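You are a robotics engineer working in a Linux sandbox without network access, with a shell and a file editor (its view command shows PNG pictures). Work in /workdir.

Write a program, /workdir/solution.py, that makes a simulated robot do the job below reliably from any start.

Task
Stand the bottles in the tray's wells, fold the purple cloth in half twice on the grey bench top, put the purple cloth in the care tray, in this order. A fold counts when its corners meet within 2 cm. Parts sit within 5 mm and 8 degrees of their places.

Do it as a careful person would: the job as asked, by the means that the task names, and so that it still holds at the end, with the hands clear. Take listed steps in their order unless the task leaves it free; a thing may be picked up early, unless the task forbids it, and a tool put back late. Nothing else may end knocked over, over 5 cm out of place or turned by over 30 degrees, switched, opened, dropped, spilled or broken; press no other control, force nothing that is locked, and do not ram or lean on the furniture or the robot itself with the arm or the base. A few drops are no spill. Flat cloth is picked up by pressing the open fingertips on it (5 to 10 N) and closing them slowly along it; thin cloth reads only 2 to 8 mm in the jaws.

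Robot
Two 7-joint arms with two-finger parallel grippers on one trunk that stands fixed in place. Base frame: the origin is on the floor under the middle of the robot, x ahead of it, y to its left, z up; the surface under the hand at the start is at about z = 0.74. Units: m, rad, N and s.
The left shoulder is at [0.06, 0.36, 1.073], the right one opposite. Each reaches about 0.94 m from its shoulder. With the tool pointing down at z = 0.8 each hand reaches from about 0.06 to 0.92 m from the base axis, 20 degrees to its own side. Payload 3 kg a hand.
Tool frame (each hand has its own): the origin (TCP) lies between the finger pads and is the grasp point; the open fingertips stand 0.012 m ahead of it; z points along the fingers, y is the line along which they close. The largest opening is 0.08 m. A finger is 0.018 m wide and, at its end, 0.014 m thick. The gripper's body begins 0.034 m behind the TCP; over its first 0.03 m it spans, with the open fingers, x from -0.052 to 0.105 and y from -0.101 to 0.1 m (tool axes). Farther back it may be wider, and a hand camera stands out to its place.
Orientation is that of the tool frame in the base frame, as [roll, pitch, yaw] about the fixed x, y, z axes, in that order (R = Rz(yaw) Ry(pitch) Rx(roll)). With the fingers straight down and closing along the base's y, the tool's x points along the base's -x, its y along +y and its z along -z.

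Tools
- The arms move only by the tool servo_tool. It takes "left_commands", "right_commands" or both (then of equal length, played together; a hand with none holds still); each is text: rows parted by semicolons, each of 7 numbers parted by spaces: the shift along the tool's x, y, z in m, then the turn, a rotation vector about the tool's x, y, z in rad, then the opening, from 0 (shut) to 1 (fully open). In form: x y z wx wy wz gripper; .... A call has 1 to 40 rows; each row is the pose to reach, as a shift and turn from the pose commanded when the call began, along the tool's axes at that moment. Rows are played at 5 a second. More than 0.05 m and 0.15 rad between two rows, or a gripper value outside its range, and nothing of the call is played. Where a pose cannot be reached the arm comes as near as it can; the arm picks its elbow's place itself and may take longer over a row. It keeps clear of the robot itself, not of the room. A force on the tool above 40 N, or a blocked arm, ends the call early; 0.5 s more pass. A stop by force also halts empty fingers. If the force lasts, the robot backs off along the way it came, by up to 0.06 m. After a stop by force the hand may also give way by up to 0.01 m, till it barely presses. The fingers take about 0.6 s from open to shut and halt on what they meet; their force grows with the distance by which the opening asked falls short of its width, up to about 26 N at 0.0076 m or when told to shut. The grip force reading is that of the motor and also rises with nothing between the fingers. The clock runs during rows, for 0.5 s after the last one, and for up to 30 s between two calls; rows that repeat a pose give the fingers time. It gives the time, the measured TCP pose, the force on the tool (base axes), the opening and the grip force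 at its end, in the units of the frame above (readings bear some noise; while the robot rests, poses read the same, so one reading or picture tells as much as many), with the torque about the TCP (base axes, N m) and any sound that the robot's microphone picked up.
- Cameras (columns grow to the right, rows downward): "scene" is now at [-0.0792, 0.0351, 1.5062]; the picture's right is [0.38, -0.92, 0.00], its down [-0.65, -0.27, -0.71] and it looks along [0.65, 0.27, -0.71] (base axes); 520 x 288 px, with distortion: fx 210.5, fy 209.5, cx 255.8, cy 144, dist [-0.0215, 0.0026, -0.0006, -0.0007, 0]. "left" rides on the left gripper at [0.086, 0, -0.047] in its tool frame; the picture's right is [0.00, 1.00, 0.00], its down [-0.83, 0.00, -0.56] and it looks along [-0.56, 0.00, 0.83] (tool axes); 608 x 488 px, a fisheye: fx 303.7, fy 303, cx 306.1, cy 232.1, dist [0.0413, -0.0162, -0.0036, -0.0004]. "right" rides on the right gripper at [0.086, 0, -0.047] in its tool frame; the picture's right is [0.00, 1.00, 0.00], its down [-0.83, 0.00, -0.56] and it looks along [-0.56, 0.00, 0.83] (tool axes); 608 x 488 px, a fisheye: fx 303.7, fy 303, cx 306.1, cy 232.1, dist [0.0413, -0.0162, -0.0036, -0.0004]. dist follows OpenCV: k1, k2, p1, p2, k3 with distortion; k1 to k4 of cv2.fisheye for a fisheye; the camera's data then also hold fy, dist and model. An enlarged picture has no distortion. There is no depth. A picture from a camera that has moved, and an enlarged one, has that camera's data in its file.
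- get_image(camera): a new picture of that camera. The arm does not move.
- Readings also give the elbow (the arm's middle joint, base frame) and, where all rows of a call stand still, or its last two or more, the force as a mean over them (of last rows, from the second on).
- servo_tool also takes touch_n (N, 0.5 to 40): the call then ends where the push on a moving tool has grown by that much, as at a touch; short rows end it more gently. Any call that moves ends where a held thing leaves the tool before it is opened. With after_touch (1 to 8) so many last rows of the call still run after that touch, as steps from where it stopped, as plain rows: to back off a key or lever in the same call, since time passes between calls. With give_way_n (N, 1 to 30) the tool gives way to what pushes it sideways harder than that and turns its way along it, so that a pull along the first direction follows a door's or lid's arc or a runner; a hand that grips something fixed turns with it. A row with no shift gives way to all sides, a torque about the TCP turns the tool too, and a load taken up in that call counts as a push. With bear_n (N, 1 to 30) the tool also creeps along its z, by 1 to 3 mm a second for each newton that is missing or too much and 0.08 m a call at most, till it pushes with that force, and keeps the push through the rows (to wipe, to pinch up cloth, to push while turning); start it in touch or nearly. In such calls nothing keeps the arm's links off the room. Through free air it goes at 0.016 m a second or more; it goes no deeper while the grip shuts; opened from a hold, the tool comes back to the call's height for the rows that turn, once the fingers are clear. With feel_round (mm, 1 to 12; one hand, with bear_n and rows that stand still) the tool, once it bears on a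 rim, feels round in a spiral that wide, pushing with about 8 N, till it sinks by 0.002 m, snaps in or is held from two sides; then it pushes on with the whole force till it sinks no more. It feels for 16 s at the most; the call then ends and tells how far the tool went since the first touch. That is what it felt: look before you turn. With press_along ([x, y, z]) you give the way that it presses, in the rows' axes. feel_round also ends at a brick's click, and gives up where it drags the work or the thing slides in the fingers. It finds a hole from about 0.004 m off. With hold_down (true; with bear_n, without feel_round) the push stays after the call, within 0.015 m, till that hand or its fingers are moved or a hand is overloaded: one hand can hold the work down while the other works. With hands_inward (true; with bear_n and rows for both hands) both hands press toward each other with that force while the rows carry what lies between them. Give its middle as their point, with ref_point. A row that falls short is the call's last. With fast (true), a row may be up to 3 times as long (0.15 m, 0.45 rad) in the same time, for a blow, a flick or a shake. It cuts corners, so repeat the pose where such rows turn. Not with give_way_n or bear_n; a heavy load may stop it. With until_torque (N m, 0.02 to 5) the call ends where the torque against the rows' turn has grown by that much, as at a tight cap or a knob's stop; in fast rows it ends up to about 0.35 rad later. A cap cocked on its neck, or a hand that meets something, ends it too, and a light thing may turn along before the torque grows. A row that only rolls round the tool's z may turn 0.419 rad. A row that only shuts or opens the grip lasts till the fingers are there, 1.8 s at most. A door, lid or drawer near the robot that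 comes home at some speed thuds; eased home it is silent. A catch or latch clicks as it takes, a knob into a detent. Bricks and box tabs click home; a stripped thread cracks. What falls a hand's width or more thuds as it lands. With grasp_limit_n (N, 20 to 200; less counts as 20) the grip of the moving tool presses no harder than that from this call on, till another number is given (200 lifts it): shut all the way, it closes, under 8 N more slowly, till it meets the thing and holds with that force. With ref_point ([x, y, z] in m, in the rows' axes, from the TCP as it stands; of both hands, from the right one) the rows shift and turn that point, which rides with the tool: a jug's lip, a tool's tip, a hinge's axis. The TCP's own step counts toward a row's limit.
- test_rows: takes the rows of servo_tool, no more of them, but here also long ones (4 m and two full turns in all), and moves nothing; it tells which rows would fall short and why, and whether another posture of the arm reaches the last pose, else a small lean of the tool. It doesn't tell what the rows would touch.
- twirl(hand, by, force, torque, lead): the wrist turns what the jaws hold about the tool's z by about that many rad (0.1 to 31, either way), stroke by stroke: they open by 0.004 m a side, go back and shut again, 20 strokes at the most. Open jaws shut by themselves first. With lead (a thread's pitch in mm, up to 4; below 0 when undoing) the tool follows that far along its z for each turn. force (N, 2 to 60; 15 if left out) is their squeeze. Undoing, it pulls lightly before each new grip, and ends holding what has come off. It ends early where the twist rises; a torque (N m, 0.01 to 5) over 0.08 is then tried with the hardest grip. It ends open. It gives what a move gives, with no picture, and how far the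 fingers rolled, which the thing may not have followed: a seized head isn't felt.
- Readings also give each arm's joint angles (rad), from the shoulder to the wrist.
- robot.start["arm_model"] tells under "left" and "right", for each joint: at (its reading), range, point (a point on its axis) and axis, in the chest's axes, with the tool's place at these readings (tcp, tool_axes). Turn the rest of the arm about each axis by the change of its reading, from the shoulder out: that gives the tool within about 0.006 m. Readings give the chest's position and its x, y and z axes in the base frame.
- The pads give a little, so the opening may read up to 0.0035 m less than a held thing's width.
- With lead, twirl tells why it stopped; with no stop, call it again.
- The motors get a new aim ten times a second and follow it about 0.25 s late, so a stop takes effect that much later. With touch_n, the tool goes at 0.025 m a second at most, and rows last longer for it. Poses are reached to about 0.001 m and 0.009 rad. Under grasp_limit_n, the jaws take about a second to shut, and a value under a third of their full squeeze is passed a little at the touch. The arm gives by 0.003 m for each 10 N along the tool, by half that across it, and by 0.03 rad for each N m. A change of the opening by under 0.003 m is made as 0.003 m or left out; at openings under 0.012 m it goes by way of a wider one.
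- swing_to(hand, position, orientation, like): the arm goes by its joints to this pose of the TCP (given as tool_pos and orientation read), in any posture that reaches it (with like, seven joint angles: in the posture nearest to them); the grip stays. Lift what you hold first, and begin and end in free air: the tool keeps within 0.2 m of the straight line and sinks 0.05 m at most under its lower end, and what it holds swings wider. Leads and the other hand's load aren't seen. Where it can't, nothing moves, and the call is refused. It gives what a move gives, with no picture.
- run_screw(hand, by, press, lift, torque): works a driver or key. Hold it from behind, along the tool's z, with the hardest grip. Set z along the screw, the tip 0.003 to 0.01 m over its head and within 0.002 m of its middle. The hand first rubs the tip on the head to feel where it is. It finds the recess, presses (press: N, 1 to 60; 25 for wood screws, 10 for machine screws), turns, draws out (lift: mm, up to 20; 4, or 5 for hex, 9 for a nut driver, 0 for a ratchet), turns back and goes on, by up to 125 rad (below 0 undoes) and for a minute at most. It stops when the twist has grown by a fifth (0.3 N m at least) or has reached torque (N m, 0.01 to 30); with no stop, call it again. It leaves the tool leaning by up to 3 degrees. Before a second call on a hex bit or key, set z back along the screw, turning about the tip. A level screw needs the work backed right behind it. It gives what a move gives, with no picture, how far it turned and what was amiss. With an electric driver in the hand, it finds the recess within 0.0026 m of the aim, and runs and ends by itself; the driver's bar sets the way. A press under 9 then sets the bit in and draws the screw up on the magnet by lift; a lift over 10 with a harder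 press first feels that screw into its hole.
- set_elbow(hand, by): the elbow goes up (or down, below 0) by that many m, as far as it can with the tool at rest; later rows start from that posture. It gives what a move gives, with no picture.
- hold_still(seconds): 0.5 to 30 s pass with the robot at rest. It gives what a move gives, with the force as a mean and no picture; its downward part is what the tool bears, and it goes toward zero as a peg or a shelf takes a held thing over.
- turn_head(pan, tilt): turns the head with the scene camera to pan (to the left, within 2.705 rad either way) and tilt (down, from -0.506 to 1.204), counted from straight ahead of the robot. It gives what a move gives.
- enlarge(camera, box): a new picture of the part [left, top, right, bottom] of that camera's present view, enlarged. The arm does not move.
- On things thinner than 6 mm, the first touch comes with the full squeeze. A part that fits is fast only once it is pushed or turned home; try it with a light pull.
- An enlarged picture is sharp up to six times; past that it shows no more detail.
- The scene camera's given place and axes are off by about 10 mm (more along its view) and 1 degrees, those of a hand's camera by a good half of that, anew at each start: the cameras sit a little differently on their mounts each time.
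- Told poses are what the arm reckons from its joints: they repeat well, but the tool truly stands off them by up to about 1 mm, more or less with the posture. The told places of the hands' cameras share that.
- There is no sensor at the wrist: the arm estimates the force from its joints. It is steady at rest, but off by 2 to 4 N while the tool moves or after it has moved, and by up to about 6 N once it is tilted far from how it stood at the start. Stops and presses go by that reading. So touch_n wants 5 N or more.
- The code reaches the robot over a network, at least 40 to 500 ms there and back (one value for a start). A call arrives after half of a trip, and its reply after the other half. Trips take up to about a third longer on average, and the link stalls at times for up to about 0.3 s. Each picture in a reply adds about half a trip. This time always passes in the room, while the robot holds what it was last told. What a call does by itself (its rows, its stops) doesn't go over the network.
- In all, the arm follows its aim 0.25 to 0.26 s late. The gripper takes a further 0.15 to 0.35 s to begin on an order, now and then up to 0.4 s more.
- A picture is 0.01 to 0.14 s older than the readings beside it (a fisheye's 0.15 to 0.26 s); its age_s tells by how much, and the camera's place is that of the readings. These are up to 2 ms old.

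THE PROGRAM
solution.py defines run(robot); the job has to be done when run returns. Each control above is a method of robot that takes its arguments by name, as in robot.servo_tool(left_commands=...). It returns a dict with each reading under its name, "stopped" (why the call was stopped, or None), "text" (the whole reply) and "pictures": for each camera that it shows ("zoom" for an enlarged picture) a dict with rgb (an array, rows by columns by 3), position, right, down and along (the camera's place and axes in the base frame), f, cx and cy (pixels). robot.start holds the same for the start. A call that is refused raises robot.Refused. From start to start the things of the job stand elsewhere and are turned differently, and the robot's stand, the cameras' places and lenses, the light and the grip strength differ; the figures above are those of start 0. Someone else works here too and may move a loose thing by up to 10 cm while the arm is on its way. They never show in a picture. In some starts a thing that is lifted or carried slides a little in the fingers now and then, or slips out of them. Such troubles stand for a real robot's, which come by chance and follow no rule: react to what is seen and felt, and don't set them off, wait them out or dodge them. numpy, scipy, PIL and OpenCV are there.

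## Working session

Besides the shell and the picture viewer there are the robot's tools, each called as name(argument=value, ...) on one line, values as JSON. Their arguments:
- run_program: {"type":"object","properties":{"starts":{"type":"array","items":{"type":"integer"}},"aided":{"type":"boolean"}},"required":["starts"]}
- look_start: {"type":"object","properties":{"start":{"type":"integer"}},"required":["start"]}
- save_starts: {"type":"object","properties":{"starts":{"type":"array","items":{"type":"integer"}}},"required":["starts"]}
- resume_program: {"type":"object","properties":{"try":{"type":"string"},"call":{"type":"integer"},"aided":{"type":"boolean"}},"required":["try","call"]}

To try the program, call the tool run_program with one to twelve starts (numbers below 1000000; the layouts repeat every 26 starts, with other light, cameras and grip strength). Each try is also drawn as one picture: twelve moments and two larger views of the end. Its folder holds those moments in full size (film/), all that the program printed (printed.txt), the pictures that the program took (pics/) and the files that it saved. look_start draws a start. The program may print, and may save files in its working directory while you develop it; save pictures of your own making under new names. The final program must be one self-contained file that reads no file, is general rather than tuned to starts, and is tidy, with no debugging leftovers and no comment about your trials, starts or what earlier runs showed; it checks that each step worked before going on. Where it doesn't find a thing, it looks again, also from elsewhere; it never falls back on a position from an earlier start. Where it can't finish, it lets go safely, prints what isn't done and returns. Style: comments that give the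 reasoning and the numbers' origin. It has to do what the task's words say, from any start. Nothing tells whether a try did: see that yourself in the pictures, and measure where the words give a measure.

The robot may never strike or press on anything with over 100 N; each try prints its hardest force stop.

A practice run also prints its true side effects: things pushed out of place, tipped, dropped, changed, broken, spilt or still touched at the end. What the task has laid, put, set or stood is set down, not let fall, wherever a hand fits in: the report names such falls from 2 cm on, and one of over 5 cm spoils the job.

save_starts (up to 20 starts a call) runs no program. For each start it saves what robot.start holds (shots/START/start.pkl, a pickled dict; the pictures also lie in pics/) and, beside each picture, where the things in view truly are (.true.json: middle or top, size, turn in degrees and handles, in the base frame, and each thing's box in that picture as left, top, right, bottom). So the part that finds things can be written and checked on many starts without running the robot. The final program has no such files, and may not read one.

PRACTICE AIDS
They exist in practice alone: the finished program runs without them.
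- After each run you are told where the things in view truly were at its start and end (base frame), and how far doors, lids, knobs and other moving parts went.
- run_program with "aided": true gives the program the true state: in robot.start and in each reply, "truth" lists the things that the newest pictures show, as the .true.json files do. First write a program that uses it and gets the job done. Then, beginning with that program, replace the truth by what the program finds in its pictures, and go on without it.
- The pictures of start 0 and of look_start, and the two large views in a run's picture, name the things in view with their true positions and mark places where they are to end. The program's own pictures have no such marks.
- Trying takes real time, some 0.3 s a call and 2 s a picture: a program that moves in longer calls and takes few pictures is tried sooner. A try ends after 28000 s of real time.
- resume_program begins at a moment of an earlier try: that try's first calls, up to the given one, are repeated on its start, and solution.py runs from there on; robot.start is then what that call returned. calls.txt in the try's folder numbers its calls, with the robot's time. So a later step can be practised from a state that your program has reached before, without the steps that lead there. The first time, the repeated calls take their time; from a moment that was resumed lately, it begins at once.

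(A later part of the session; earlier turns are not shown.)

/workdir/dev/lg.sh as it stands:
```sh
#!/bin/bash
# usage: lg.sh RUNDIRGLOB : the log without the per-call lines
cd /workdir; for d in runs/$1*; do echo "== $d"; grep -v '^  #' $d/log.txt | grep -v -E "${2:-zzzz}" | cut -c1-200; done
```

run_program(starts=[27,31,33,36,28,34,47,30,29,37,38,40], aided=true)

```text
start 27: the program ran to its end; ended at 370 s after 204 calls; force stops 8, the hardest at 54 N; side effects: none; picture: runs/058_start27/film.png
truly, at the start (base frame, m): care tray middle [0.689, 0.408, 0.755], turned 97.0 degrees; polish bottle middle [0.607, -0.142, 0.795], turned 56.0 degrees; cleaner bottle middle [0.737, -0.103, 0.789], turned 100.0 degrees; oil bottle middle [0.544, 0.225, 0.783], turned 33.0 degrees; purple cloth middle [0.702, 0.105, 0.758], its own corners [[0.623, 0.108, 0.741], [0.658, 0.025, 0.744], [0.735, 0.132, 0.77], [0.624, 0.167, 0.741]], 24% lying open; grey bench top top [0.749, -0.467, 0.74], turned -90.0 degrees; tray top [0.717, 0.412, 0.745], turned 97.0 degrees; red lead middle [0.631, -0.245, 0.743]; red plug middle [0.531, -0.225, 0.746], turned -90.0 degrees; red plug middle [0.531, -0.265, 0.746], turned -90.0 degrees; yellow lead middle [0.63, -0.33, 0.743]; yellow plug middle [0.531, -0.31, 0.746], turned -90.0 degrees; yellow plug middle [0.531, -0.35, 0.746], turned -90.0 degrees
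truly, at the end (base frame, m): care tray middle [0.689, 0.408, 0.755], turned 97.0 degrees; polish bottle middle [0.671, -0.133, 0.76], turned 103.0 degrees; cleaner bottle middle [0.759, -0.097, 0.789], turned 122.0 degrees; oil bottle middle [0.537, 0.184, 0.753], turned -9.0 degrees; purple cloth middle [0.702, 0.105, 0.758], its own corners [[0.623, 0.108, 0.741], [0.658, 0.025, 0.744], [0.735, 0.132, 0.77], [0.624, 0.167, 0.741]], 24% lying open; tray top [0.717, 0.412, 0.745], turned 97.0 degrees; tape tray middle [0.27, 0.624, 0.757], turned 0.0 degrees; orange lead middle [0.51, -0.56, 0.743]; orange plug middle [0.49, -0.461, 0.746], turned 180.0 degrees; orange plug middle [0.53, -0.461, 0.746], turned -180.0 degrees; blue plug middle [0.531, -0.72, 0.746], turned -90.0 degrees; blue plug middle [0.531, -0.76, 0.746], turned -90.0 degrees; modular synthesizer middle [0.67, -0.535, 0.772], turned -90.0 degrees; green plug middle [0.531, -0.805, 0.746], turned -90.0 degrees; yellow plug middle [0.531, -0.35, 0.746], turned -90.0 degrees; tape case middle [0.1, 0.631, 0.774], turned 6.0 degrees
Setback: stopped in row 5 (right hand): the force on the tool passed its limit at 47 N (the readings are from after the stop); the commanded pose is now the measured one
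Setback: stopped in row 5 (right hand): the force on the tool passed its limit at 46 N (the readings are from after the stop); the commanded pose is now the measured one
Setback: stopped in row 4 (right hand): the force on the tool passed its limit at 54 N (the readings are from after the stop); the commanded pose is now the measured one
Setback: stopped in row 3 (right hand): the force on the tool passed its limit at 40 N (the readings are from after the stop); the commanded pose is now the measured one
Setback: stopped in row 5 (right hand): the force on the tool passed its limit at 46 N (the readings are from after the stop); the commanded pose is now the measured one
Setback: stopped in row 5 (right hand): the force on the tool passed its limit at 45 N (the readings are from after the stop); the commanded pose is now the measured one
Setback: stopped in row 4 (right hand): the force on the tool passed its limit at 48 N (the readings are from after the stop); the commanded pose is now the measured one
Setback: stopped in row 4 (right hand): the force on the tool passed its limit at 47 N (the readings are from after the stop); the commanded pose is now the measured one
False

start 31: the program ran to its end; ended at 386 s after 185 calls; force stops 0; side effects: none; picture: runs/058_start31/film.png
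truly, at the start (base frame, m): care tray middle [0.691, 0.418, 0.755], turned 179.0 degrees; polish bottle middle [0.51, -0.094, 0.795], turned -2.0 degrees; cleaner bottle middle [0.626, -0.078, 0.789], turned 59.0 degrees; oil bottle middle [0.633, -0.197, 0.783], turned -94.0 degrees; purple cloth middle [0.642, 0.095, 0.756], its own corners [[0.538, 0.106, 0.741], [0.573, 0.031, 0.752], [0.677, 0.107, 0.77], [0.603, 0.176, 0.741]], 24% lying open; grey bench top top [0.699, -0.467, 0.74], turned -90.0 degrees; tray top [0.691, 0.446, 0.745], turned 179.0 degrees; red plug middle [0.481, -0.225, 0.746], turned -90.0 degrees; red plug middle [0.481, -0.265, 0.746], turned -90.0 degrees; red lead middle [0.581, -0.245, 0.743]; yellow plug middle [0.481, -0.31, 0.746], turned -90.0 degrees; yellow plug middle [0.481, -0.35, 0.746], turned -90.0 degrees; yellow lead middle [0.58, -0.33, 0.743]
truly, at the end (base frame, m): care tray middle [0.691, 0.418, 0.755], turned 179.0 degrees; polish bottle middle [0.759, 0.307, 0.8], turned 21.0 degrees; cleaner bottle middle [0.685, 0.31, 0.794], turned 172.0 degrees; oil bottle middle [0.617, 0.311, 0.788], turned -137.0 degrees; purple cloth middle [0.642, 0.095, 0.756], its own corners [[0.538, 0.106, 0.741], [0.573, 0.031, 0.752], [0.677, 0.107, 0.77], [0.603, 0.176, 0.741]], 24% lying open; tray top [0.691, 0.446, 0.745], turned 179.0 degrees; orange lead middle [0.46, -0.56, 0.743]; orange plug middle [0.44, -0.46, 0.746], turned -180.0 degrees; orange plug middle [0.48, -0.46, 0.746], turned -180.0 degrees; blue plug middle [0.481, -0.72, 0.746], turned -90.0 degrees; tape tray middle [0.22, 0.624, 0.757], turned 0.0 degrees; modular synthesizer middle [0.62, -0.535, 0.772], turned -90.0 degrees; blue plug middle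 [0.481, -0.76, 0.746], turned -90.0 degrees; green plug middle [0.481, -0.805, 0.746], turned -90.0 degrees; yellow plug middle [0.481, -0.35, 0.746], turned -90.0 degrees; blue lead middle [0.58, -0.74, 0.743]
True

start 33: the program ran to its end; ended at 576 s after 269 calls; force stops 0; side effects: none; picture: runs/058_start33/film.png
truly, at the start (base frame, m): care tray middle [0.669, 0.377, 0.755], turned 121.0 degrees; polish bottle middle [0.595, -0.159, 0.795], turned -15.0 degrees; cleaner bottle middle [0.803, -0.143, 0.789], turned 26.0 degrees; oil bottle middle [0.812, 0.0, 0.783], turned -47.0 degrees; purple cloth middle [0.624, 0.105, 0.756], its own corners [[0.548, 0.161, 0.741], [0.537, 0.068, 0.743], [0.672, 0.06, 0.741], [0.64, 0.199, 0.75]], 28% lying open; grey bench top top [0.749, -0.467, 0.74], turned -90.0 degrees; tray top [0.693, 0.391, 0.745], turned 121.0 degrees; red lead middle [0.631, -0.245, 0.743]; red plug middle [0.531, -0.225, 0.746], turned -90.0 degrees; red plug middle [0.531, -0.265, 0.746], turned -90.0 degrees; yellow plug middle [0.531, -0.31, 0.746], turned -90.0 degrees; yellow lead middle [0.63, -0.33, 0.743]; yellow plug middle [0.531, -0.35, 0.746], turned -90.0 degrees; orange plug middle [0.53, -0.461, 0.746], turned -180.0 degrees; orange plug middle [0.49, -0.461, 0.746], turned 180.0 degrees; modular synthesizer middle [0.67, -0.535, 0.772], turned -90.0 degrees
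truly, at the end (base frame, m): care tray middle [0.669, 0.377, 0.755], turned 121.0 degrees; polish bottle middle [0.608, 0.262, 0.8], turned -108.0 degrees; cleaner bottle middle [0.863, -0.148, 0.757], turned 86.0 degrees; oil bottle middle [0.812, 0.0, 0.783], turned -47.0 degrees; purple cloth middle [0.624, 0.105, 0.756], its own corners [[0.548, 0.161, 0.741], [0.537, 0.068, 0.743], [0.672, 0.06, 0.741], [0.64, 0.199, 0.75]], 28% lying open; tray top [0.693, 0.391, 0.745], turned 121.0 degrees; tape tray middle [0.27, 0.624, 0.757], turned 0.0 degrees; orange lead middle [0.51, -0.56, 0.743]; orange plug middle [0.49, -0.461, 0.746], turned 180.0 degrees; orange plug middle [0.53, -0.461, 0.746], turned -180.0 degrees; blue plug middle [0.531, -0.72, 0.746], turned -90.0 degrees; blue plug middle [0.531, -0.76, 0.746], turned -90.0 degrees; modular synthesizer middle [0.67, -0.535, 0.772], turned -90.0 degrees; green plug middle [0.531, -0.805, 0.746], turned -90.0 degrees; yellow plug middle [0.531, -0.35, 0.746], turned -90.0 degrees
Setback: no hand can get at the fallen cleaner bottle
Setback: no hand can get at the fallen cleaner bottle
Setback: no hand can get at the fallen cleaner bottle
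Setback: no hand can get at the fallen cleaner bottle
Setback: no hand can get at the fallen cleaner bottle
Setback: no hand can get at the fallen cleaner bottle
Setback: no hand can get at the fallen cleaner bottle
Setback: no hand can get at the fallen cleaner bottle
False

start 36: the program ran to its end; ended at 339 s after 178 calls; force stops 0; side effects: none; picture: runs/058_start36/film.png
truly, at the start (base frame, m): care tray middle [0.621, 0.476, 0.755], turned 179.0 degrees; polish bottle middle [0.69, -0.098, 0.795], turned -178.0 degrees; cleaner bottle middle [0.478, -0.072, 0.789], turned -130.0 degrees; oil bottle middle [0.843, 0.003, 0.783], turned -165.0 degrees; purple cloth middle [0.621, 0.142, 0.758], its own corners [[0.54, 0.174, 0.742], [0.549, 0.081, 0.744], [0.678, 0.146, 0.762], [0.614, 0.243, 0.741]], 23% lying open; grey bench top top [0.749, -0.467, 0.74], turned -90.0 degrees; tray top [0.622, 0.504, 0.745], turned 179.0 degrees; orange lead middle [0.51, -0.56, 0.743]; orange plug middle [0.49, -0.46, 0.746], turned -180.0 degrees; orange plug middle [0.53, -0.46, 0.746], turned -180.0 degrees; blue plug middle [0.531, -0.72, 0.746], turned -90.0 degrees; modular synthesizer middle [0.67, -0.535, 0.772], turned -90.0 degrees; blue plug middle [0.531, -0.76, 0.746], turned -90.0 degrees; yellow plug middle [0.531, -0.35, 0.746], turned -90.0 degrees; green plug middle [0.531, -0.805, 0.746], turned -90.0 degrees; yellow plug middle [0.531, -0.31, 0.746], turned -90.0 degrees
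truly, at the end (base frame, m): care tray middle [0.621, 0.476, 0.755], turned 179.0 degrees; polish bottle middle [0.687, 0.364, 0.8], turned -161.0 degrees; cleaner bottle middle [0.614, 0.367, 0.794], turned 144.0 degrees; oil bottle middle [0.548, 0.369, 0.788], turned -138.0 degrees; purple cloth middle [0.621, 0.142, 0.758], its own corners [[0.54, 0.174, 0.742], [0.549, 0.081, 0.744], [0.678, 0.146, 0.762], [0.614, 0.243, 0.741]], 23% lying open; tray top [0.622, 0.504, 0.745], turned 179.0 degrees; tape tray middle [0.27, 0.624, 0.757], turned 0.0 degrees; orange lead middle [0.51, -0.56, 0.743]; orange plug middle [0.49, -0.46, 0.746], turned -180.0 degrees; orange plug middle [0.53, -0.46, 0.746], turned -180.0 degrees; blue plug middle [0.531, -0.72, 0.746], turned -90.0 degrees; blue plug middle [0.531, -0.76, 0.746], turned -90.0 degrees; modular synthesizer middle [0.67, -0.535, 0.772], turned -90.0 degrees; green plug middle [0.531, -0.805, 0.746], turned -90.0 degrees; yellow plug middle [0.531, -0.35, 0.746], turned -90.0 degrees; tape case middle [0.1, 0.631, 0.774], turned 6.0 degrees
True

start 28: the program ran to its end; ended at 567 s after 321 calls; force stops 1, the hardest at 47 N; side effects: none; picture: runs/058_start28/film.png
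truly, at the start (base frame, m): care tray middle [0.577, 0.42, 0.755], turned -127.0 degrees; polish bottle middle [0.745, 0.027, 0.795], turned 178.0 degrees; cleaner bottle middle [0.469, 0.166, 0.789], turned -61.0 degrees; oil bottle middle [0.515, -0.054, 0.783], turned 144.0 degrees; purple cloth middle [0.554, 0.091, 0.754], its own corners [[0.443, 0.091, 0.741], [0.485, 0.016, 0.741], [0.594, 0.081, 0.743], [0.6, 0.169, 0.741]], 27% lying open; grey bench top top [0.649, -0.467, 0.74], turned -90.0 degrees; tray top [0.555, 0.437, 0.745], turned -127.0 degrees; red plug middle [0.431, -0.225, 0.746], turned -90.0 degrees; red lead middle [0.531, -0.245, 0.743]; red plug middle [0.431, -0.265, 0.746], turned -90.0 degrees; yellow plug middle [0.431, -0.31, 0.746], turned -90.0 degrees; yellow lead middle [0.53, -0.33, 0.743]; yellow plug middle [0.431, -0.35, 0.746], turned -90.0 degrees; tape tray middle [0.17, 0.624, 0.757], turned 0.0 degrees
truly, at the end (base frame, m): care tray middle [0.577, 0.421, 0.755], turned -127.0 degrees; polish bottle middle [0.707, 0.408, 0.8], turned -174.0 degrees; cleaner bottle middle [0.662, 0.352, 0.794], turned -51.0 degrees; oil bottle middle [0.622, 0.297, 0.788], turned 145.0 degrees; purple cloth middle [0.557, 0.438, 0.749], its own corners [[0.457, 0.425, 0.746], [0.464, 0.424, 0.751], [0.46, 0.427, 0.749], [0.461, 0.427, 0.748]], 25% lying open; tray top [0.555, 0.438, 0.745], turned -127.0 degrees; orange lead middle [0.41, -0.56, 0.743]; orange plug middle [0.39, -0.461, 0.746], turned 180.0 degrees; orange plug middle [0.43, -0.461, 0.746], turned -180.0 degrees; modular synthesizer middle [0.57, -0.535, 0.772], turned -90.0 degrees; blue plug middle [0.431, -0.72, 0.746], turned -90.0 degrees; blue plug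 middle [0.431, -0.76, 0.746], turned -90.0 degrees; blue lead middle [0.53, -0.74, 0.743]; tape tray middle [0.17, 0.624, 0.757], turned 0.0 degrees; green plug middle [0.431, -0.805, 0.746], turned -90.0 degrees; yellow plug middle [0.431, -0.35, 0.746], turned -90.0 degrees
Setback: stopped in row 2 (left hand): the force on the tool passed its limit at 47 N (the readings are from after the stop); the commanded pose is now the measured one
Done.

start 34: the program ran to its end; ended at 616 s after 298 calls; force stops 0; side effects: none; picture: runs/058_start34/film.png
truly, at the start (base frame, m): care tray middle [0.601, 0.406, 0.755], turned -7.0 degrees; polish bottle middle [0.44, -0.143, 0.795], turned 33.0 degrees; cleaner bottle middle [0.544, -0.14, 0.789], turned -28.0 degrees; oil bottle middle [0.342, 0.063, 0.783], turned -58.0 degrees; purple cloth middle [0.601, 0.074, 0.758], its own corners [[0.528, 0.1, 0.741], [0.544, 0.006, 0.745], [0.625, 0.083, 0.778], [0.545, 0.162, 0.741]], 24% lying open; grey bench top top [0.649, -0.467, 0.74], turned -90.0 degrees; tray top [0.598, 0.378, 0.745], turned -7.0 degrees; red lead middle [0.531, -0.245, 0.743]; red plug middle [0.431, -0.225, 0.746], turned -90.0 degrees; red plug middle [0.431, -0.265, 0.746], turned -90.0 degrees; yellow lead middle [0.53, -0.33, 0.743]; yellow plug middle [0.431, -0.31, 0.746], turned -90.0 degrees; yellow plug middle [0.431, -0.35, 0.746], turned -90.0 degrees
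truly, at the end (base frame, m): care tray middle [0.601, 0.406, 0.755], turned -7.0 degrees; polish bottle middle [0.546, 0.525, 0.8], turned 24.0 degrees; cleaner bottle middle [0.618, 0.517, 0.794], turned -24.0 degrees; oil bottle middle [0.687, 0.508, 0.788], turned -56.0 degrees; purple cloth middle [0.599, 0.378, 0.748], its own corners [[0.667, 0.305, 0.746], [0.663, 0.309, 0.751], [0.661, 0.303, 0.752], [0.664, 0.304, 0.749]], 26% lying open; tray top [0.598, 0.379, 0.745], turned -7.0 degrees; orange lead middle [0.41, -0.56, 0.743]; orange plug middle [0.39, -0.461, 0.746], turned 180.0 degrees; orange plug middle [0.43, -0.461, 0.746], turned -180.0 degrees; modular synthesizer middle [0.57, -0.535, 0.772], turned -90.0 degrees; blue plug middle [0.431, -0.72, 0.746], turned -90.0 degrees; blue plug middle [0.431, -0.76, 0.746], turned -90.0 degrees; blue lead middle [0.53, -0.74, 0.743]; tape tray middle [0.17, 0.624, 0.757], turned 0.0 degrees; green plug middle [0.431, -0.805, 0.746], turned -90.0 degrees; yellow plug middle [0.431, -0.35, 0.746], turned -90.0 degrees
Done.

start 47: the program ran to its end; ended at 599 s after 337 calls; force stops 0; side effects: none; picture: runs/058_start47/film.png
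truly, at the start (base frame, m): care tray middle [0.677, 0.435, 0.755], turned -133.0 degrees; polish bottle middle [0.819, -0.221, 0.795], turned -88.0 degrees; cleaner bottle middle [0.68, -0.097, 0.789], turned 5.0 degrees; oil bottle middle [0.798, -0.09, 0.783], turned 61.0 degrees; purple cloth middle [0.722, 0.074, 0.759], its own corners [[0.627, 0.08, 0.763], [0.668, 0.005, 0.751], [0.783, 0.075, 0.756], [0.67, 0.151, 0.741]], 22% lying open; tray top [0.657, 0.454, 0.745], turned -133.0 degrees; orange lead middle [0.56, -0.56, 0.743]; orange plug middle [0.54, -0.46, 0.746], turned -180.0 degrees; orange plug middle [0.58, -0.46, 0.746], turned -180.0 degrees; blue plug middle [0.581, -0.72, 0.746], turned -90.0 degrees; blue plug middle [0.581, -0.76, 0.746], turned -90.0 degrees; green plug middle [0.581, -0.805, 0.746], turned -90.0 degrees; yellow plug middle [0.581, -0.35, 0.746], turned -90.0 degrees; modular synthesizer middle [0.72, -0.535, 0.772], turned -90.0 degrees; green plug middle [0.581, -0.845, 0.746], turned -90.0 degrees; blue lead middle [0.68, -0.74, 0.743]
truly, at the end (base frame, m): care tray middle [0.677, 0.435, 0.755], turned -133.0 degrees; polish bottle middle [0.803, 0.41, 0.8], turned -86.0 degrees; cleaner bottle middle [0.755, 0.357, 0.794], turned 8.0 degrees; oil bottle middle [0.707, 0.307, 0.788], turned 74.0 degrees; purple cloth middle [0.653, 0.456, 0.749], its own corners [[0.552, 0.449, 0.746], [0.561, 0.448, 0.751], [0.556, 0.45, 0.75], [0.557, 0.454, 0.748]], 26% lying open; tray top [0.657, 0.454, 0.745], turned -133.0 degrees; tape tray middle [0.32, 0.624, 0.757], turned 0.0 degrees; orange lead middle [0.56, -0.56, 0.743]; orange plug middle [0.54, -0.46, 0.746], turned -180.0 degrees; orange plug middle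 [0.58, -0.46, 0.746], turned -180.0 degrees; blue plug middle [0.581, -0.72, 0.746], turned -90.0 degrees; folded teal t-shirt middle [0.236, 0.809, 0.771], turned 1.0 degrees; blue plug middle [0.581, -0.76, 0.746], turned -90.0 degrees
Setback: the polish bottle is not where it was seen
Done.

start 30: the program ran to its end; ended at 732 s after 322 calls; force stops 0; side effects: none; picture: runs/058_start30/film.png
truly, at the start (base frame, m): care tray middle [0.582, 0.48, 0.755], turned 46.0 degrees; polish bottle middle [0.729, -0.016, 0.795], turned -20.0 degrees; cleaner bottle middle [0.568, -0.066, 0.789], turned -22.0 degrees; oil bottle middle [0.543, -0.001, 0.783], turned -48.0 degrees; purple cloth middle [0.604, 0.191, 0.754], its own corners [[0.493, 0.191, 0.741], [0.535, 0.116, 0.741], [0.644, 0.181, 0.743], [0.65, 0.269, 0.741]], 27% lying open; grey bench top top [0.699, -0.367, 0.74], turned -90.0 degrees; tray top [0.602, 0.46, 0.745], turned 46.0 degrees; red lead middle [0.581, -0.145, 0.743]; red plug middle [0.481, -0.125, 0.746], turned -90.0 degrees; red plug middle [0.481, -0.165, 0.746], turned -90.0 degrees; yellow lead middle [0.58, -0.23, 0.743]; yellow plug middle [0.481, -0.21, 0.746], turned -90.0 degrees; yellow plug middle [0.481, -0.25, 0.746], turned -90.0 degrees
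truly, at the end (base frame, m): care tray middle [0.582, 0.48, 0.755], turned 46.0 degrees; polish bottle middle [0.456, 0.508, 0.8], turned -27.0 degrees; cleaner bottle middle [0.506, 0.559, 0.794], turned -3.0 degrees; oil bottle middle [0.552, 0.607, 0.788], turned -18.0 degrees; purple cloth middle [0.605, 0.463, 0.748], its own corners [[0.603, 0.366, 0.751], [0.609, 0.369, 0.755], [0.609, 0.363, 0.746], [0.609, 0.366, 0.751]], 26% lying open; tray top [0.602, 0.46, 0.745], turned 46.0 degrees; blue plug middle [0.481, -0.62, 0.746], turned -90.0 degrees; blue plug middle [0.481, -0.66, 0.746], turned -90.0 degrees; orange lead middle [0.46, -0.46, 0.743]; green plug middle [0.481, -0.705, 0.746], turned -90.0 degrees; green plug middle [0.481, -0.745, 0.746], turned -90.0 degrees; blue lead middle [0.58, -0.64, 0.743]; teal block middle [0.435, -0.83, 0.77], turned -90.0 degrees; tape tray middle [0.22, 0.724, 0.757], turned 0.0 degrees; orange plug middle [0.44, -0.361, 0.746], turned 180.0 degrees; modular synthesizer middle [0.62, -0.435, 0.772], turned -90.0 degrees
Done.

start 29: the program ran to its end; ended at 2378 s after 1160 calls; force stops 0; side effects: none; picture: runs/058_start29/film.png
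truly, at the start (base frame, m): care tray middle [0.746, 0.313, 0.755], turned 87.0 degrees; polish bottle middle [0.476, -0.16, 0.795], turned 118.0 degrees; cleaner bottle middle [0.638, -0.03, 0.789], turned -16.0 degrees; oil bottle middle [0.704, -0.005, 0.783], turned 14.0 degrees; purple cloth middle [0.55, 0.069, 0.756], its own corners [[0.444, 0.05, 0.741], [0.5, -0.019, 0.741], [0.631, 0.099, 0.741], [0.512, 0.186, 0.742]], 27% lying open; tray top [0.773, 0.312, 0.745], turned 87.0 degrees; red plug middle [0.481, -0.225, 0.746], turned -90.0 degrees; red lead middle [0.581, -0.245, 0.743]; red plug middle [0.481, -0.265, 0.746], turned -90.0 degrees; yellow plug middle [0.481, -0.31, 0.746], turned -90.0 degrees; yellow lead middle [0.58, -0.33, 0.743]; yellow plug middle [0.481, -0.35, 0.746], turned -90.0 degrees; orange plug middle [0.48, -0.46, 0.746], turned -180.0 degrees; orange plug middle [0.44, -0.46, 0.746], turned -180.0 degrees
truly, at the end (base frame, m): care tray middle [0.746, 0.313, 0.755], turned 87.0 degrees; polish bottle middle [0.632, 0.25, 0.8], turned 123.0 degrees; cleaner bottle middle [0.636, 0.322, 0.794], turned 26.0 degrees; oil bottle middle [0.638, 0.389, 0.788], turned -34.0 degrees; purple cloth middle [0.623, -0.003, 0.75], its own corners [[0.554, 0.053, 0.741], [0.547, 0.031, 0.745], [0.63, -0.011, 0.748], [0.653, -0.024, 0.741]], 21% lying open; tray top [0.773, 0.312, 0.745], turned 87.0 degrees; orange lead middle [0.46, -0.56, 0.743]; orange plug middle [0.44, -0.46, 0.746], turned -180.0 degrees; orange plug middle [0.48, -0.46, 0.746], turned -180.0 degrees; blue plug middle [0.481, -0.72, 0.746], turned -90.0 degrees; tape tray middle [0.22, 0.624, 0.757], turned 0.0 degrees; modular synthesizer middle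 [0.62, -0.535, 0.772], turned -90.0 degrees; blue plug middle [0.481, -0.76, 0.746], turned -90.0 degrees; green plug middle [0.481, -0.805, 0.746], turned -90.0 degrees; yellow plug middle [0.481, -0.35, 0.746], turned -90.0 degrees; blue lead middle [0.58, -0.74, 0.743]
Setback: the corner to fold onto can't be seen
Setback: the corner to fold onto can't be seen
Setback: the corner to fold onto can't be seen
Setback: the corner to fold onto can't be seen
Setback: the corner to fold onto can't be seen
Setback: the corner to fold onto can't be seen
Setback: the corner to fold onto can't be seen
Not done: folding the cloth twice and putting it in the tray

start 37: the program ran to its end; ended at 1057 s after 524 calls; force stops 0; side effects: none; picture: runs/058_start37/film.png
truly, at the start (base frame, m): care tray middle [0.597, 0.374, 0.755], turned 126.0 degrees; polish bottle middle [0.794, -0.14, 0.795], turned -57.0 degrees; cleaner bottle middle [0.403, -0.096, 0.789], turned -129.0 degrees; oil bottle middle [0.697, -0.316, 0.783], turned -111.0 degrees; purple cloth middle [0.626, 0.109, 0.757], its own corners [[0.556, 0.133, 0.741], [0.53, 0.069, 0.743], [0.661, 0.13, 0.762], [0.576, 0.18, 0.741]], 24% lying open; grey bench top top [0.699, -0.467, 0.74], turned -90.0 degrees; tray top [0.619, 0.391, 0.745], turned 126.0 degrees; red plug middle [0.481, -0.225, 0.746], turned -90.0 degrees; red lead middle [0.581, -0.245, 0.743]; red plug middle [0.481, -0.265, 0.746], turned -90.0 degrees; yellow plug middle [0.481, -0.31, 0.746], turned -90.0 degrees; yellow lead middle [0.58, -0.33, 0.743]; yellow plug middle [0.481, -0.35, 0.746], turned -90.0 degrees; orange plug middle [0.48, -0.46, 0.746], turned -180.0 degrees; orange plug middle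 [0.44, -0.46, 0.746], turned -180.0 degrees
truly, at the end (base frame, m): care tray middle [0.597, 0.374, 0.755], turned 126.0 degrees; polish bottle middle [0.549, 0.254, 0.8], turned -58.0 degrees; cleaner bottle middle [0.505, 0.312, 0.794], turned -140.0 degrees; oil bottle middle [0.466, 0.366, 0.788], turned -128.0 degrees; purple cloth middle [0.614, 0.39, 0.751], its own corners [[0.706, 0.366, 0.75], [0.713, 0.373, 0.746], [0.711, 0.374, 0.757], [0.704, 0.366, 0.751]], 26% lying open; tray top [0.619, 0.391, 0.745], turned 126.0 degrees; orange lead middle [0.46, -0.56, 0.743]; orange plug middle [0.44, -0.46, 0.746], turned -180.0 degrees; orange plug middle [0.48, -0.46, 0.746], turned -180.0 degrees; blue plug middle [0.481, -0.72, 0.746], turned -90.0 degrees; tape tray middle [0.22, 0.624, 0.757], turned 0.0 degrees; modular synthesizer middle [0.62, -0.535, 0.772], turned -90.0 degrees; blue plug middle [0.481, -0.76, 0.746], turned -90.0 degrees; green plug middle [0.481, -0.805, 0.746], turned -90.0 degrees; yellow plug middle [0.481, -0.35, 0.746], turned -90.0 degrees; blue lead middle [0.58, -0.74, 0.743]
Setback: the corner to fold onto can't be seen
Done.

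start 38: the program ran to its end; ended at 641 s after 339 calls; force stops 0; side effects: none; picture: runs/058_start38/film.png
truly, at the start (base frame, m): care tray middle [0.603, 0.379, 0.755], turned -49.0 degrees; polish bottle middle [0.755, -0.209, 0.795], turned -77.0 degrees; cleaner bottle middle [0.639, -0.128, 0.789], turned -73.0 degrees; oil bottle middle [0.793, -0.038, 0.783], turned 134.0 degrees; purple cloth middle [0.654, 0.091, 0.754], its own corners [[0.543, 0.091, 0.741], [0.585, 0.016, 0.741], [0.694, 0.082, 0.743], [0.7, 0.169, 0.741]], 27% lying open; grey bench top top [0.749, -0.467, 0.74], turned -90.0 degrees; tray top [0.582, 0.361, 0.745], turned -49.0 degrees; red plug middle [0.531, -0.225, 0.746], turned -90.0 degrees; red plug middle [0.531, -0.265, 0.746], turned -90.0 degrees; red lead middle [0.631, -0.245, 0.743]; yellow plug middle [0.531, -0.31, 0.746], turned -90.0 degrees; yellow lead middle [0.63, -0.33, 0.743]; yellow plug middle [0.531, -0.35, 0.746], turned -90.0 degrees; orange plug middle [0.53, -0.46, 0.746], turned -180.0 degrees; orange plug middle [0.49, -0.46, 0.746], turned -180.0 degrees; tape tray middle [0.27, 0.624, 0.757], turned 0.0 degrees
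truly, at the end (base frame, m): care tray middle [0.603, 0.379, 0.755], turned -49.0 degrees; polish bottle middle [0.642, 0.504, 0.8], turned -73.0 degrees; cleaner bottle middle [0.689, 0.449, 0.794], turned -82.0 degrees; oil bottle middle [0.734, 0.397, 0.788], turned 106.0 degrees; purple cloth middle [0.587, 0.359, 0.754], its own corners [[0.572, 0.267, 0.756], [0.573, 0.267, 0.746], [0.569, 0.271, 0.747], [0.569, 0.269, 0.75]], 24% lying open; tray top [0.582, 0.361, 0.745], turned -49.0 degrees; orange lead middle [0.51, -0.56, 0.743]; tape tray middle [0.27, 0.624, 0.757], turned 0.0 degrees; orange plug middle [0.49, -0.46, 0.746], turned -180.0 degrees; orange plug middle [0.53, -0.46, 0.746], turned -180.0 degrees; blue plug middle [0.531, -0.72, 0.746], turned -90.0 degrees; blue plug middle [0.531, -0.76, 0.746], turned -90.0 degrees; modular synthesizer middle [0.67, -0.535, 0.772], turned -90.0 degrees; green plug middle [0.531, -0.805, 0.746], turned -90.0 degrees; yellow plug middle [0.531, -0.35, 0.746], turned -90.0 degrees; tape case middle [0.1, 0.631, 0.774], turned 6.0 degrees
Done.

start 40: the program ran to its end; ended at 706 s after 337 calls; force stops 0; side effects: none; picture: runs/058_start40/film.png
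truly, at the start (base frame, m): care tray middle [0.556, 0.352, 0.755], turned -103.0 degrees; polish bottle middle [0.499, -0.058, 0.795], turned 70.0 degrees; cleaner bottle middle [0.814, -0.129, 0.789], turned -174.0 degrees; oil bottle middle [0.682, -0.057, 0.783], turned 102.0 degrees; purple cloth middle [0.575, 0.121, 0.756], its own corners [[0.475, 0.118, 0.741], [0.553, 0.063, 0.741], [0.674, 0.123, 0.741], [0.526, 0.202, 0.75]], 26% lying open; grey bench top top [0.649, -0.467, 0.74], turned -90.0 degrees; tray top [0.529, 0.358, 0.745], turned -103.0 degrees; red lead middle [0.531, -0.245, 0.743]; red plug middle [0.431, -0.225, 0.746], turned -90.0 degrees; red plug middle [0.431, -0.265, 0.746], turned -90.0 degrees; yellow lead middle [0.53, -0.33, 0.743]; yellow plug middle [0.431, -0.31, 0.746], turned -90.0 degrees; yellow plug middle [0.431, -0.35, 0.746], turned -90.0 degrees
truly, at the end (base frame, m): care tray middle [0.556, 0.352, 0.755], turned -103.0 degrees; polish bottle middle [0.679, 0.392, 0.8], turned 71.0 degrees; cleaner bottle middle [0.662, 0.324, 0.794], turned -142.0 degrees; oil bottle middle [0.647, 0.257, 0.788], turned 138.0 degrees; purple cloth middle [0.53, 0.354, 0.749], its own corners [[0.446, 0.305, 0.747], [0.445, 0.296, 0.748], [0.445, 0.306, 0.751], [0.447, 0.314, 0.75]], 26% lying open; tray top [0.529, 0.358, 0.745], turned -103.0 degrees; orange lead middle [0.41, -0.56, 0.743]; orange plug middle [0.39, -0.46, 0.746], turned -180.0 degrees; orange plug middle [0.43, -0.46, 0.746], turned -180.0 degrees; modular synthesizer middle [0.57, -0.535, 0.772], turned -90.0 degrees; blue plug middle [0.431, -0.72, 0.746], turned -90.0 degrees; blue plug middle [0.431, -0.76, 0.746], turned -90.0 degrees; blue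 lead middle [0.53, -0.74, 0.743]; tape tray middle [0.17, 0.624, 0.757], turned 0.0 degrees; green plug middle [0.431, -0.805, 0.746], turned -90.0 degrees; yellow plug middle [0.431, -0.35, 0.746], turned -90.0 degrees
Done.
```

```bash
cd /workdir; python3 dev/fs.py 058 | sort -k2,2 -s; dev/lg.sh 058_start29 'spot_|stands_in|fit_|plan_c|CARRY|take_corners|held_b|PINCH|stretch|^ \[' | cut -c1-150 | head -70
```

```text
058_start28  fold_sheet creep   1   0   0 | long  -3 side  -4 dz   4  ||  creep   1   0   0 | long   1 side   3 dz   3 rect 150 x 298
058_start29  fold_sheet creep   3   0  -1 | long  -7 side  -4 dz   2  ||  creep   1   0   0 | long   4 side   4 dz   0 rect 150 x 298
058_start29  fold_sheet creep   3   0   0 | long  -7 side  -7 dz   6  ||  creep   2   0   0 | long  -2 side   7 dz   1 rect 151 x 305
058_start29  fold_sheet creep   3   0  -1 | long   2 side  -5 dz   1  ||  creep   4   0   0 | long  -9 side   2 dz   9 rect 152 x 301
058_start29  fold_sheet creep   4   0  -1 | long  -1 side  -4 dz   4  ||  creep   2   0   0 | long  -2 side   3 dz   1 rect 151 x 301
058_start29  fold_sheet creep   1   0   1 | long   3 side  -4 dz   2  ||  creep   5   0   0 | long   0 side   3 dz   0 rect 149 x 300
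058_start29  fold_sheet creep   5   0   0 | long  -6 side  -9 dz   0  ||  creep  -2   0   2 | long  -5 side  -3 dz  34 rect 158 x 300
058_start29  fold_sheet creep   0   0   1 | long   3 side  -5 dz   7  ||  creep   2   0  -1 | long   1 side   3 dz   6 rect 149 x 304
058_start30  fold_sheet creep   1   0   0 | long   2 side  -8 dz  11  ||  creep   1   0   0 | long  -2 side  -3 dz   3 rect 149 x 304
058_start34  fold_sheet creep   4   0   0 | long  -5 side  -5 dz   1  ||  creep   0   0   0 | long  -3 side   7 dz   1 rect 151 x 302
058_start37  fold_sheet creep   1   0   0 | long   0 side  -1 dz   2  ||  creep   1   0   0 | long  -1 side   8 dz  -1 rect 150 x 298
058_start37  fold_sheet creep   1   0   0 | long  -3 side  -4 dz   3  ||  creep   7   0  -1 | long  -6 side   4 dz   6 rect 152 x 305
058_start38  fold_sheet creep   1   0   0 | long  -2 side  -3 dz   3  ||  creep   1   0   0 | long  -2 side   4 dz   7 rect 150 x 300
058_start40  fold_sheet creep   0   0   0 | long  -4 side   0 dz   1  ||  creep   7   0   0 | long  -8 side   3 dz   1 rect 151 x 302
058_start47  fold_sheet creep   2   0   0 | long  -5 side  -4 dz   1  ||  creep   0   0   0 | long   3 side   2 dz   1 rect 149 x 302
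058_start28  fold_strip creep   4   0   0 | long   1 side   1 dz   3  ||  max  5  ||  end  8 rect 151 x 153
058_start30  fold_strip creep   2   0   0 | long   2 side  -1 dz   4  ||  max  8  ||  end 10 rect 152 x 152
058_start34  fold_strip creep   4   0   0 | long   2 side  -2 dz   4  ||  max  9  ||  end  8 rect 153 x 154
058_start37  fold_strip creep   4   0   0 | long  -1 side   2 dz   8  ||  max 15  ||  end 12 rect 152 x 155
058_start38  fold_strip creep   0   0   0 | long   4 side  -1 dz   8  ||  max 12  ||  end 10 rect 148 x 156
058_start40  fold_strip creep  -1   0   0 | long   2 side  -1 dz   3  ||  max  8  ||  end 18 rect 152 x 154
058_start47  fold_strip creep   5   0   0 | long  -2 side   0 dz   3  ||  max  7  ||  end 10 rect 152 x 153
== runs/058_start29
set_in_well (pol, [0.63  0.248 0.848 0.006 0.    0.   ]) -> True
set_in_well (cle, [0.633 0.32  0.836 0.73  0.    0.   ]) -> True
set_in_well (oil, [ 0.637  0.388  0.824 -0.751  0.     0.   ]) -> True
LANE 0.3482491808312064 -0.02799999999999958 [0.743 0.311 1.524]
VIEW v0 #112 f0 t=178 area 0.28 rect 188 x 201 fill 0.63 [[444,50,1],[500,-19,1],[631,99,1],[512,186,2]] gaps 89 176 147 152 193 205
LETGO [([0.649, 0.093, 0.767]), ([ 0.648, -0.15 ,  0.769])] [0.0027, 0.0027] [[665,-202,22],[551,-70,0],[633,101,1],[477,-1,1]] gaps 176 190 186 276 3
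spread ([ 0.552  0.06   0.768  0.136 -1.563  0.   ]) -> None
VIEW v1 #130 f0 t=231 area 0.52 rect 246 x 291 fill 0.61 [[675,-194,21],[550,-68,0],[635,115,1],[476,-1,1]] gaps 179 202 197 278 312 100
shove ([ 0.6   -0.017], [ 0.538 -0.028], 0.9030) -> None
VIEW v2 #139 f0 t=248 area 0.51 rect 251 x 287 fill 0.60 [[727,-82,20],[547,-99,1],[464,104,1],[448,-113,1]] gaps 182 219 218 281 323 100
LETGO [([0.649, 0.068, 0.769]), ([ 0.648, -0.124,  0.767])] [0.002, 0.0016] [[400,-155,1],[412,134,2],[626,110,23],[622,-149,3]] gaps 289 216 260 222 
spread ([ 0.482  0.01   0.768  0.185 -0.059  0.   ]) -> None
VIEW v3 #155 f0 t=291 area 0.88 rect 263 x 294 fill 0.95 [[400,-155,1],[412,134,2],[609,103,17],[621,-148,2]] gaps 289 200 252 221 332 351
pull_hem_to_edge ([[ 0.41   0.132] [ 0.399 -0.154]]) -> None
VIEW v4 #163 f0 t=311 area 0.87 rect 262 x 291 fill 0.95 [[338,-170,-6],[335,115,-1],[530,92,19],[558,-157,2]] gaps 285 197 251 221 326 352
TOOK [([0.34 , 0.095, 0.774]), ([ 0.339, -0.149,  0.774])] [0.002, 0.002] [[337,-166,36],[339,115,36],[522,90,18],[547,-159,2]] gaps 281 186 251 213 3
see_corner (left, [0.378 0.117], [-1.  1.]) -> [0.376 0.122]
MID [[518,-167,144],[527,114,145],[378,126,1],[376,-167,1]] gaps 281 208 293 202 355 350
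see_corner (right, [ 0.371 -0.173], [-1. -1.]) -> [ 0.377 -0.169]
see_corner (left, [0.376 0.122], [-1.  1.]) -> [0.376 0.125]
MID [[410,-163,47],[417,118,48],[378,126,1],[376,-167,1]] gaps 281 62 293 57 294 292
see_corner (right, [ 0.377 -0.169], [-1. -1.]) -> [ 0.377 -0.169]
see_corner (left, [0.376 0.125], [-1.  1.]) -> [0.374 0.125]
MID [[396,-161,26],[402,119,27],[375,126,1],[375,-166,1]] gaps 280 38 292 33 289 287
see_corner (right, [ 0.377 -0.169], [-1. -1.]) -> [ 0.375 -0.168]
LETGO [([0.402, 0.1  , 0.764]), ([ 0.396, -0.144,  0.764])] [0.002, 0.002] [[396,-161,26],[402,119,27],[375,126,1],[375,-166,1]] gaps 280 38 292 33 28
fold_sheet ([[ 0.331  0.116] [ 0.337 -0.17 ]]) -> None
VIEW v5 #198 f1 t=370 area 0.52 rect 150 x 298 fill 0.98 [[371,-162,1],[383,122,3],[376,126,1],[375,-166,1]] gaps 284 8 292 6 288 288
shove ([ 0.444 -0.02 ], [ 0.508 -0.028], -1.5654, 1.5654) -> None
VIEW v6 #205 f1 t=387 area 0.52 rect 151 x 301 fill 0.96 [[362,41,1],[648,43,3],[652,51,1],[358,37,1]] gaps 286 9 294 6 290 290
shove ([ 0.448 -0.031], [ 0.423 -0.028], -0.0340, 0.0393) -> None
VIEW v7 #212 f1 t=403 area 0.52 rect 151 x 300 fill 0.97 [[341,46,0],[628,36,3],[632,44,1],[337,43,-1]] gaps 287 9 295 5 291 291
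TOOK [([0.339, 0.026, 0.773]), ([ 0.339, -0.097,  0.774])] [0.0023, 0.0023] [[337,45,33],[615,38,3],[619,46,1],[337,42,33]] gaps 280 9 284 3 284 280
see_corner (left, [0.626 0.042], [1. 1.]) -> [0.614 0.044]
MID [[472,45,143],[615,38,3],[619,46,1],[472,42,144]] gaps 200 9 205 3 204 201
see_corner (right, [ 0.63  -0.101], [ 1. -1.]) -> [ 0.621 -0.098]
see_corner (left, [0.614 0.044], [1. 1.]) -> [0.615 0.046]
MID [[579,47,44],[615,38,3],[619,46,1],[579,45,46]] gaps 55 9 60 3 59 57
see_corner (right, [ 0.621 -0.098], [ 1. -1.]) -> [ 0.619 -0.1  ]
see_corner (left, [0.615 0.046], [1. 1.]) -> [0.619 0.045]
SETBACK the corner to fold onto can't be seen #234
VIEW v8 #242 f1 t=452 area 0.28 rect 156 x 162 fill 0.94 [[641,55,2],[619,38,1],[622,46,1],[641,52,2]] gaps 28 9 20 3 21 26
LETGO [([0.649, 0.094, 0.768]), ([ 0.649, -0.151,  0.769])] [0.0008, 0.0008] [[647,50,5],[628,36,2],[631,42,1],[647,46,10]] gaps 24 7 19 6 18 23
spread ([ 0.568 -0.024  0.768  0.122 -0.757  0.   ]) -> None
VIEW v9 #258 f0 t=497 area 0.27 rect 155 x 156 fill 0.92 [[647,50,5],[628,36,2],[631,42,1],[647,46,10]] gaps 24 7 19 6 18 23
LETGO [([0.651, 0.046, 0.768]), ([ 0.651, -0.102,  0.769])] [0.002, 0.002] [[541,-227,0],[364,-25,1],[556,169,6],[586,-32,7]] gaps 269 273 203 200 396
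spread ([ 0.568 -0.027  0.768  0.118  0.822  0.   ]) -> None
VIEW v10 #274 f0 t=542 area 0.84 rect 290 x 302 fill 0.81 [[545,-225,0],[363,-25,1],[556,172,4],[584,-29,7]] gaps 270 276 203 200 397 221
LETGO [([0.649, 0.086, 0.769]), ([ 0.65 , -0.143,  0.77 ])] [0.002, 0.002] [[417,-195,3],[629,-166,3],[629,121,17],[403,98,5]] gaps 214 287 227 293 38
spread ([ 0.481  0.051  0.768  0.221 -0.779  0.   ]) -> None
VIEW v11 #290 f0 t=586 area 0.91 rect 295 x 297 fill 0.88 [[417,-195,3],[626,-167,2],[678,112,24],[403,98,5]] gaps 211 285 276 293 403 346
pull_hem_to_edge ([[ 0.4    0.095] [ 0.415 -0.196]]) -> None
VIEW v12 #298 f0 t=606 area 0.92 rect 294 x 300 fill 0.88 [[336,-174,0],[547,-157,2],[623,119,19],[336,119,4]] gaps 212 287 287 293 411 347
TOOK [([0.34 , 0.099, 0.774]), ([ 0.339, -0.154,  0.774])] [0.002, 0.002] [[336,-168,39],[536,-157,2],[613,119,19],[337,116,37]] gaps 204 287 277 284 
see_corner (left, [0.378 0.117], [-1.  1.]) -> [0.376 0.122]
MID [[523,-164,148],[376,-170,1],[377,125,1],[527,111,146]] gaps 208 295 209 275 356 350
see_corner (right, [ 0.375 -0.173], [-1. -1.]) -> [ 0.377 -0.172]
see_corner (left, [0.376 0.122], [-1.  1.]) -> [0.376 0.124]
MID [[415,-161,51],[376,-170,1],[377,125,1],[417,113,49]] gaps 64 295 64 274 293 290
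see_corner (right, [ 0.377 -0.172], [-1. -1.]) -> [ 0.377 -0.172]
see_corner (left, [0.376 0.124], [-1.  1.]) -> [0.372 0.123]
MID [[400,-160,30],[374,-170,1],[374,124,1],[402,115,28]] gaps 40 294 40 275 287 288
see_corner (right, [ 0.377 -0.172], [-1. -1.]) -> [ 0.376 -0.172]
LETGO [([0.402, 0.098, 0.764]), ([ 0.4  , -0.146,  0.764])] [0.002, 0.002] [[400,-160,30],[374,-170,1],[374,124,1],[402,115,28]] gaps 40 294 40 275 28
fold_sheet ([[ 0.33   0.119] [ 0.333 -0.175]]) -> None
VIEW v13 #333 f1 t=663 area 0.52 rect 151 x 305 fill 0.96 [[376,-163,2],[374,-170,1],[374,124,1],[381,117,7]] gaps 7 294 12 280 287 287
shove ([ 0.445 -0.027], [ 0.508 -0.028], -1.5726, 1.5726) -> None
VIEW v14 #340 f1 t=681 area 0.52 rect 151 x 303 fill 0.96 [[369,39,2],[362,40,1],[657,48,1],[651,39,8]] gaps 7 295 13 282 288 289
shove ([ 0.452 -0.033], [ 0.423 -0.028], -0.0069, 0.0267) -> None
```

```bash
cd /workdir && grep -B8 -m1 'SETBACK' runs/058_start27/log.txt | cut -c1-200; grep -m3 -E 'plan_righting|fit_tilted' runs/058_start27/log.txt| cut -c1-250; echo; grep -B6 -A3 -m1 'SETBACK' runs/058_start28/log.txt | cut -c1-200; echo; grep -B9 -m1 'SETBACK' runs/058_start33/log.txt | cut -c1-200
```

```text
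fit_tilted_bottle (pol, [ 0.674 -0.135  0.74 ], [0. 0. 1.]) -> ([ 0.656 -0.145  0.732], [0.444 0.271 0.854], 0.1534)
  #62 t=116.9 r p=[0.4002, -0.5806, 1.1005] F=[2.1, 2.5, 0.2] w=0.0798 q=[-1.0, -0.5, 0.4, 2.5, 0.2, 1.2, -0.7]   
relay_place (pol) -> [ 0.676 -0.036]
CAN right False [ 0.725 -0.121  0.763  0.257 -0.     0.   ] [ 0.676 -0.036  0.855  0.484  1.405  0.   ]
CAN right True [ 0.725 -0.121  0.763  0.257 -0.     0.   ] [ 0.676 -0.036  0.855  0.084  1.405  0.   ]
plan_righting (pol, [ 0.627 -0.147  0.745], [0.954 0.251 0.165]) -> (right, [ 0.725 -0.121  0.763  0.257 -0.     0.   ], [ 0.676 -0.036  0.843  0.084  1.405  0.   ])
  #65 t=122.6 r p=[0.7251, -0.1215, 0.8322] F=[1.1, 2.9, -0.1] w=0.044 q=[-0.2, 0.9, 0.7, 1.5, -0.6, 0.9, 0.4]   
  #66 t=124.2 r p=[0.7323, -0.1182, 0.7916] F=[1.1, 0.2, 2.5] w=0.044 q=[-0.1, 1.0, 0.6, 1.5, -0.7, 0.8, 0.4]  stopped in row 5 (right hand): the force on the tool passed its limit at 47 N (the readin
SETBACK stopped in row 5 (right hand): the force on the tool passed its limit at 47 N (the readings are from after the stop); the commanded pose is now the measured one #66
fit_tilted_bottle (pol, [ 0.622 -0.153  0.76 ], [0.949 0.315 0.   ]) -> ([ 0.627 -0.147  0.745], [0.954 0.251 0.165], 0.3977)
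fit_tilted_bottle (pol, [ 0.674 -0.135  0.74 ], [0. 0. 1.]) -> ([ 0.656 -0.145  0.732], [0.444 0.271 0.854], 0.1534)
plan_righting (pol, [ 0.627 -0.147  0.745], [0.954 0.251 0.165]) -> (right, [ 0.725 -0.121  0.763  0.257 -0.     0.   ], [ 0.676 -0.036  0.843  0.084  1.405  0.   ])

fit_tilted_bottle (cle, [0.662 0.35  0.784], [0. 0. 1.]) -> ([0.655 0.342 0.787], [-0.005  0.037  0.999], 0.4423)
held_bottle (left, cle) -> [0.655 0.342 0.787]
  #68 t=108.1 l p=[0.672, 0.3581, 0.8711] F=[1.8, 2.3, 13.5] w=0.0186 q=[-0.2, 0.5, 0.2, 2.0, -0.1, 0.7, 0.3]   
  #69 t=109.2 l p=[0.6723, 0.3587, 0.8709] F=[3.9, 6.0, 26.7] w=0.0187 q=[-0.2, 0.5, 0.2, 2.0, -0.1, 0.7, 0.3]   
  #70 t=110.4 l p=[0.672, 0.3589, 0.8694] F=[5.9, 10.8, 37.1] w=0.0189 q=[-0.2, 0.5, 0.2, 2.0, -0.1, 0.7, 0.3]   
  #71 t=111.3 l p=[0.6734, 0.3591, 0.8672] F=[1.7, 0.6, -0.5] w=0.0187 q=[-0.2, 0.5, 0.2, 2.0, -0.1, 0.7, 0.3]  stopped in row 2 (left hand): the force on the tool passed its limit at 47 N (the readin
SETBACK stopped in row 2 (left hand): the force on the tool passed its limit at 47 N (the readings are from after the stop); the commanded pose is now the measured one #71
  #72 t=113.0 l p=[0.6734, 0.3584, 0.85] F=[0.4, -1.8, -0.1] w=0.0187 q=[-0.2, 0.5, 0.2, 2.0, -0.2, 0.6, 0.3] {'touch_n': 6.0} stopped in row 5 (left hand): the force on the tool changed by as much as
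  #73 t=114.4 l p=[0.6728, 0.3594, 0.8498] F=[0.1, -0.9, 0.5] w=0.0437 q=[-0.2, 0.5, 0.2, 2.0, -0.2, 0.6, 0.3]   
  #74 t=116.0 l p=[0.6724, 0.3596, 0.9197] F=[0.2, 0.5, 0.4] w=0.0437 q=[-0.2, 0.4, 0.2, 2.0, -0.1, 0.8, 0.3]   

  #116 t=254.1 l p=[0.3996, 0.5795, 1.1001] F=[0.0, -0.5, -0.3] w=0.0444 q=[0.2, -0.6, -0.7, 2.4, -0.4, 1.2, -0.2]   
  #117 t=257.8 r p=[0.8216, -0.1414, 0.9501] F=[0.8, 1.0, 0.0] w=0.0 q=[0.3, 0.9, -0.1, 1.0, -0.0, 1.1, 0.6]   
  #118 enlarge right
  #119 t=261.6 r p=[0.8311, -0.1807, 0.9478] F=[0.7, 0.6, -0.7] w=0.0 q=[0.1, 0.9, 0.2, 1.0, -0.1, 1.1, -0.6]   
  #120 enlarge right
fit_tilted_bottle (cle, [ 0.814 -0.152  0.756], [1. 0. 0.]) -> ([ 0.816 -0.145  0.751], [ 0.996 -0.063  0.068], 0.4943)
fit_tilted_bottle (cle, [ 0.863 -0.152  0.736], [0. 0. 1.]) -> ([ 0.844 -0.149  0.734], [0.519 0.028 0.854], 0.1591)
  #121 t=267.4 r p=[0.4005, -0.583, 1.0967] F=[-0.8, 1.6, 0.4] w=0.0 q=[-0.4, -0.5, -0.2, 2.5, -0.1, 1.1, -0.5]   
relay_place (cle) -> [ 0.668 -0.06 ]
SETBACK no hand can get at the fallen cleaner bottle #121
```

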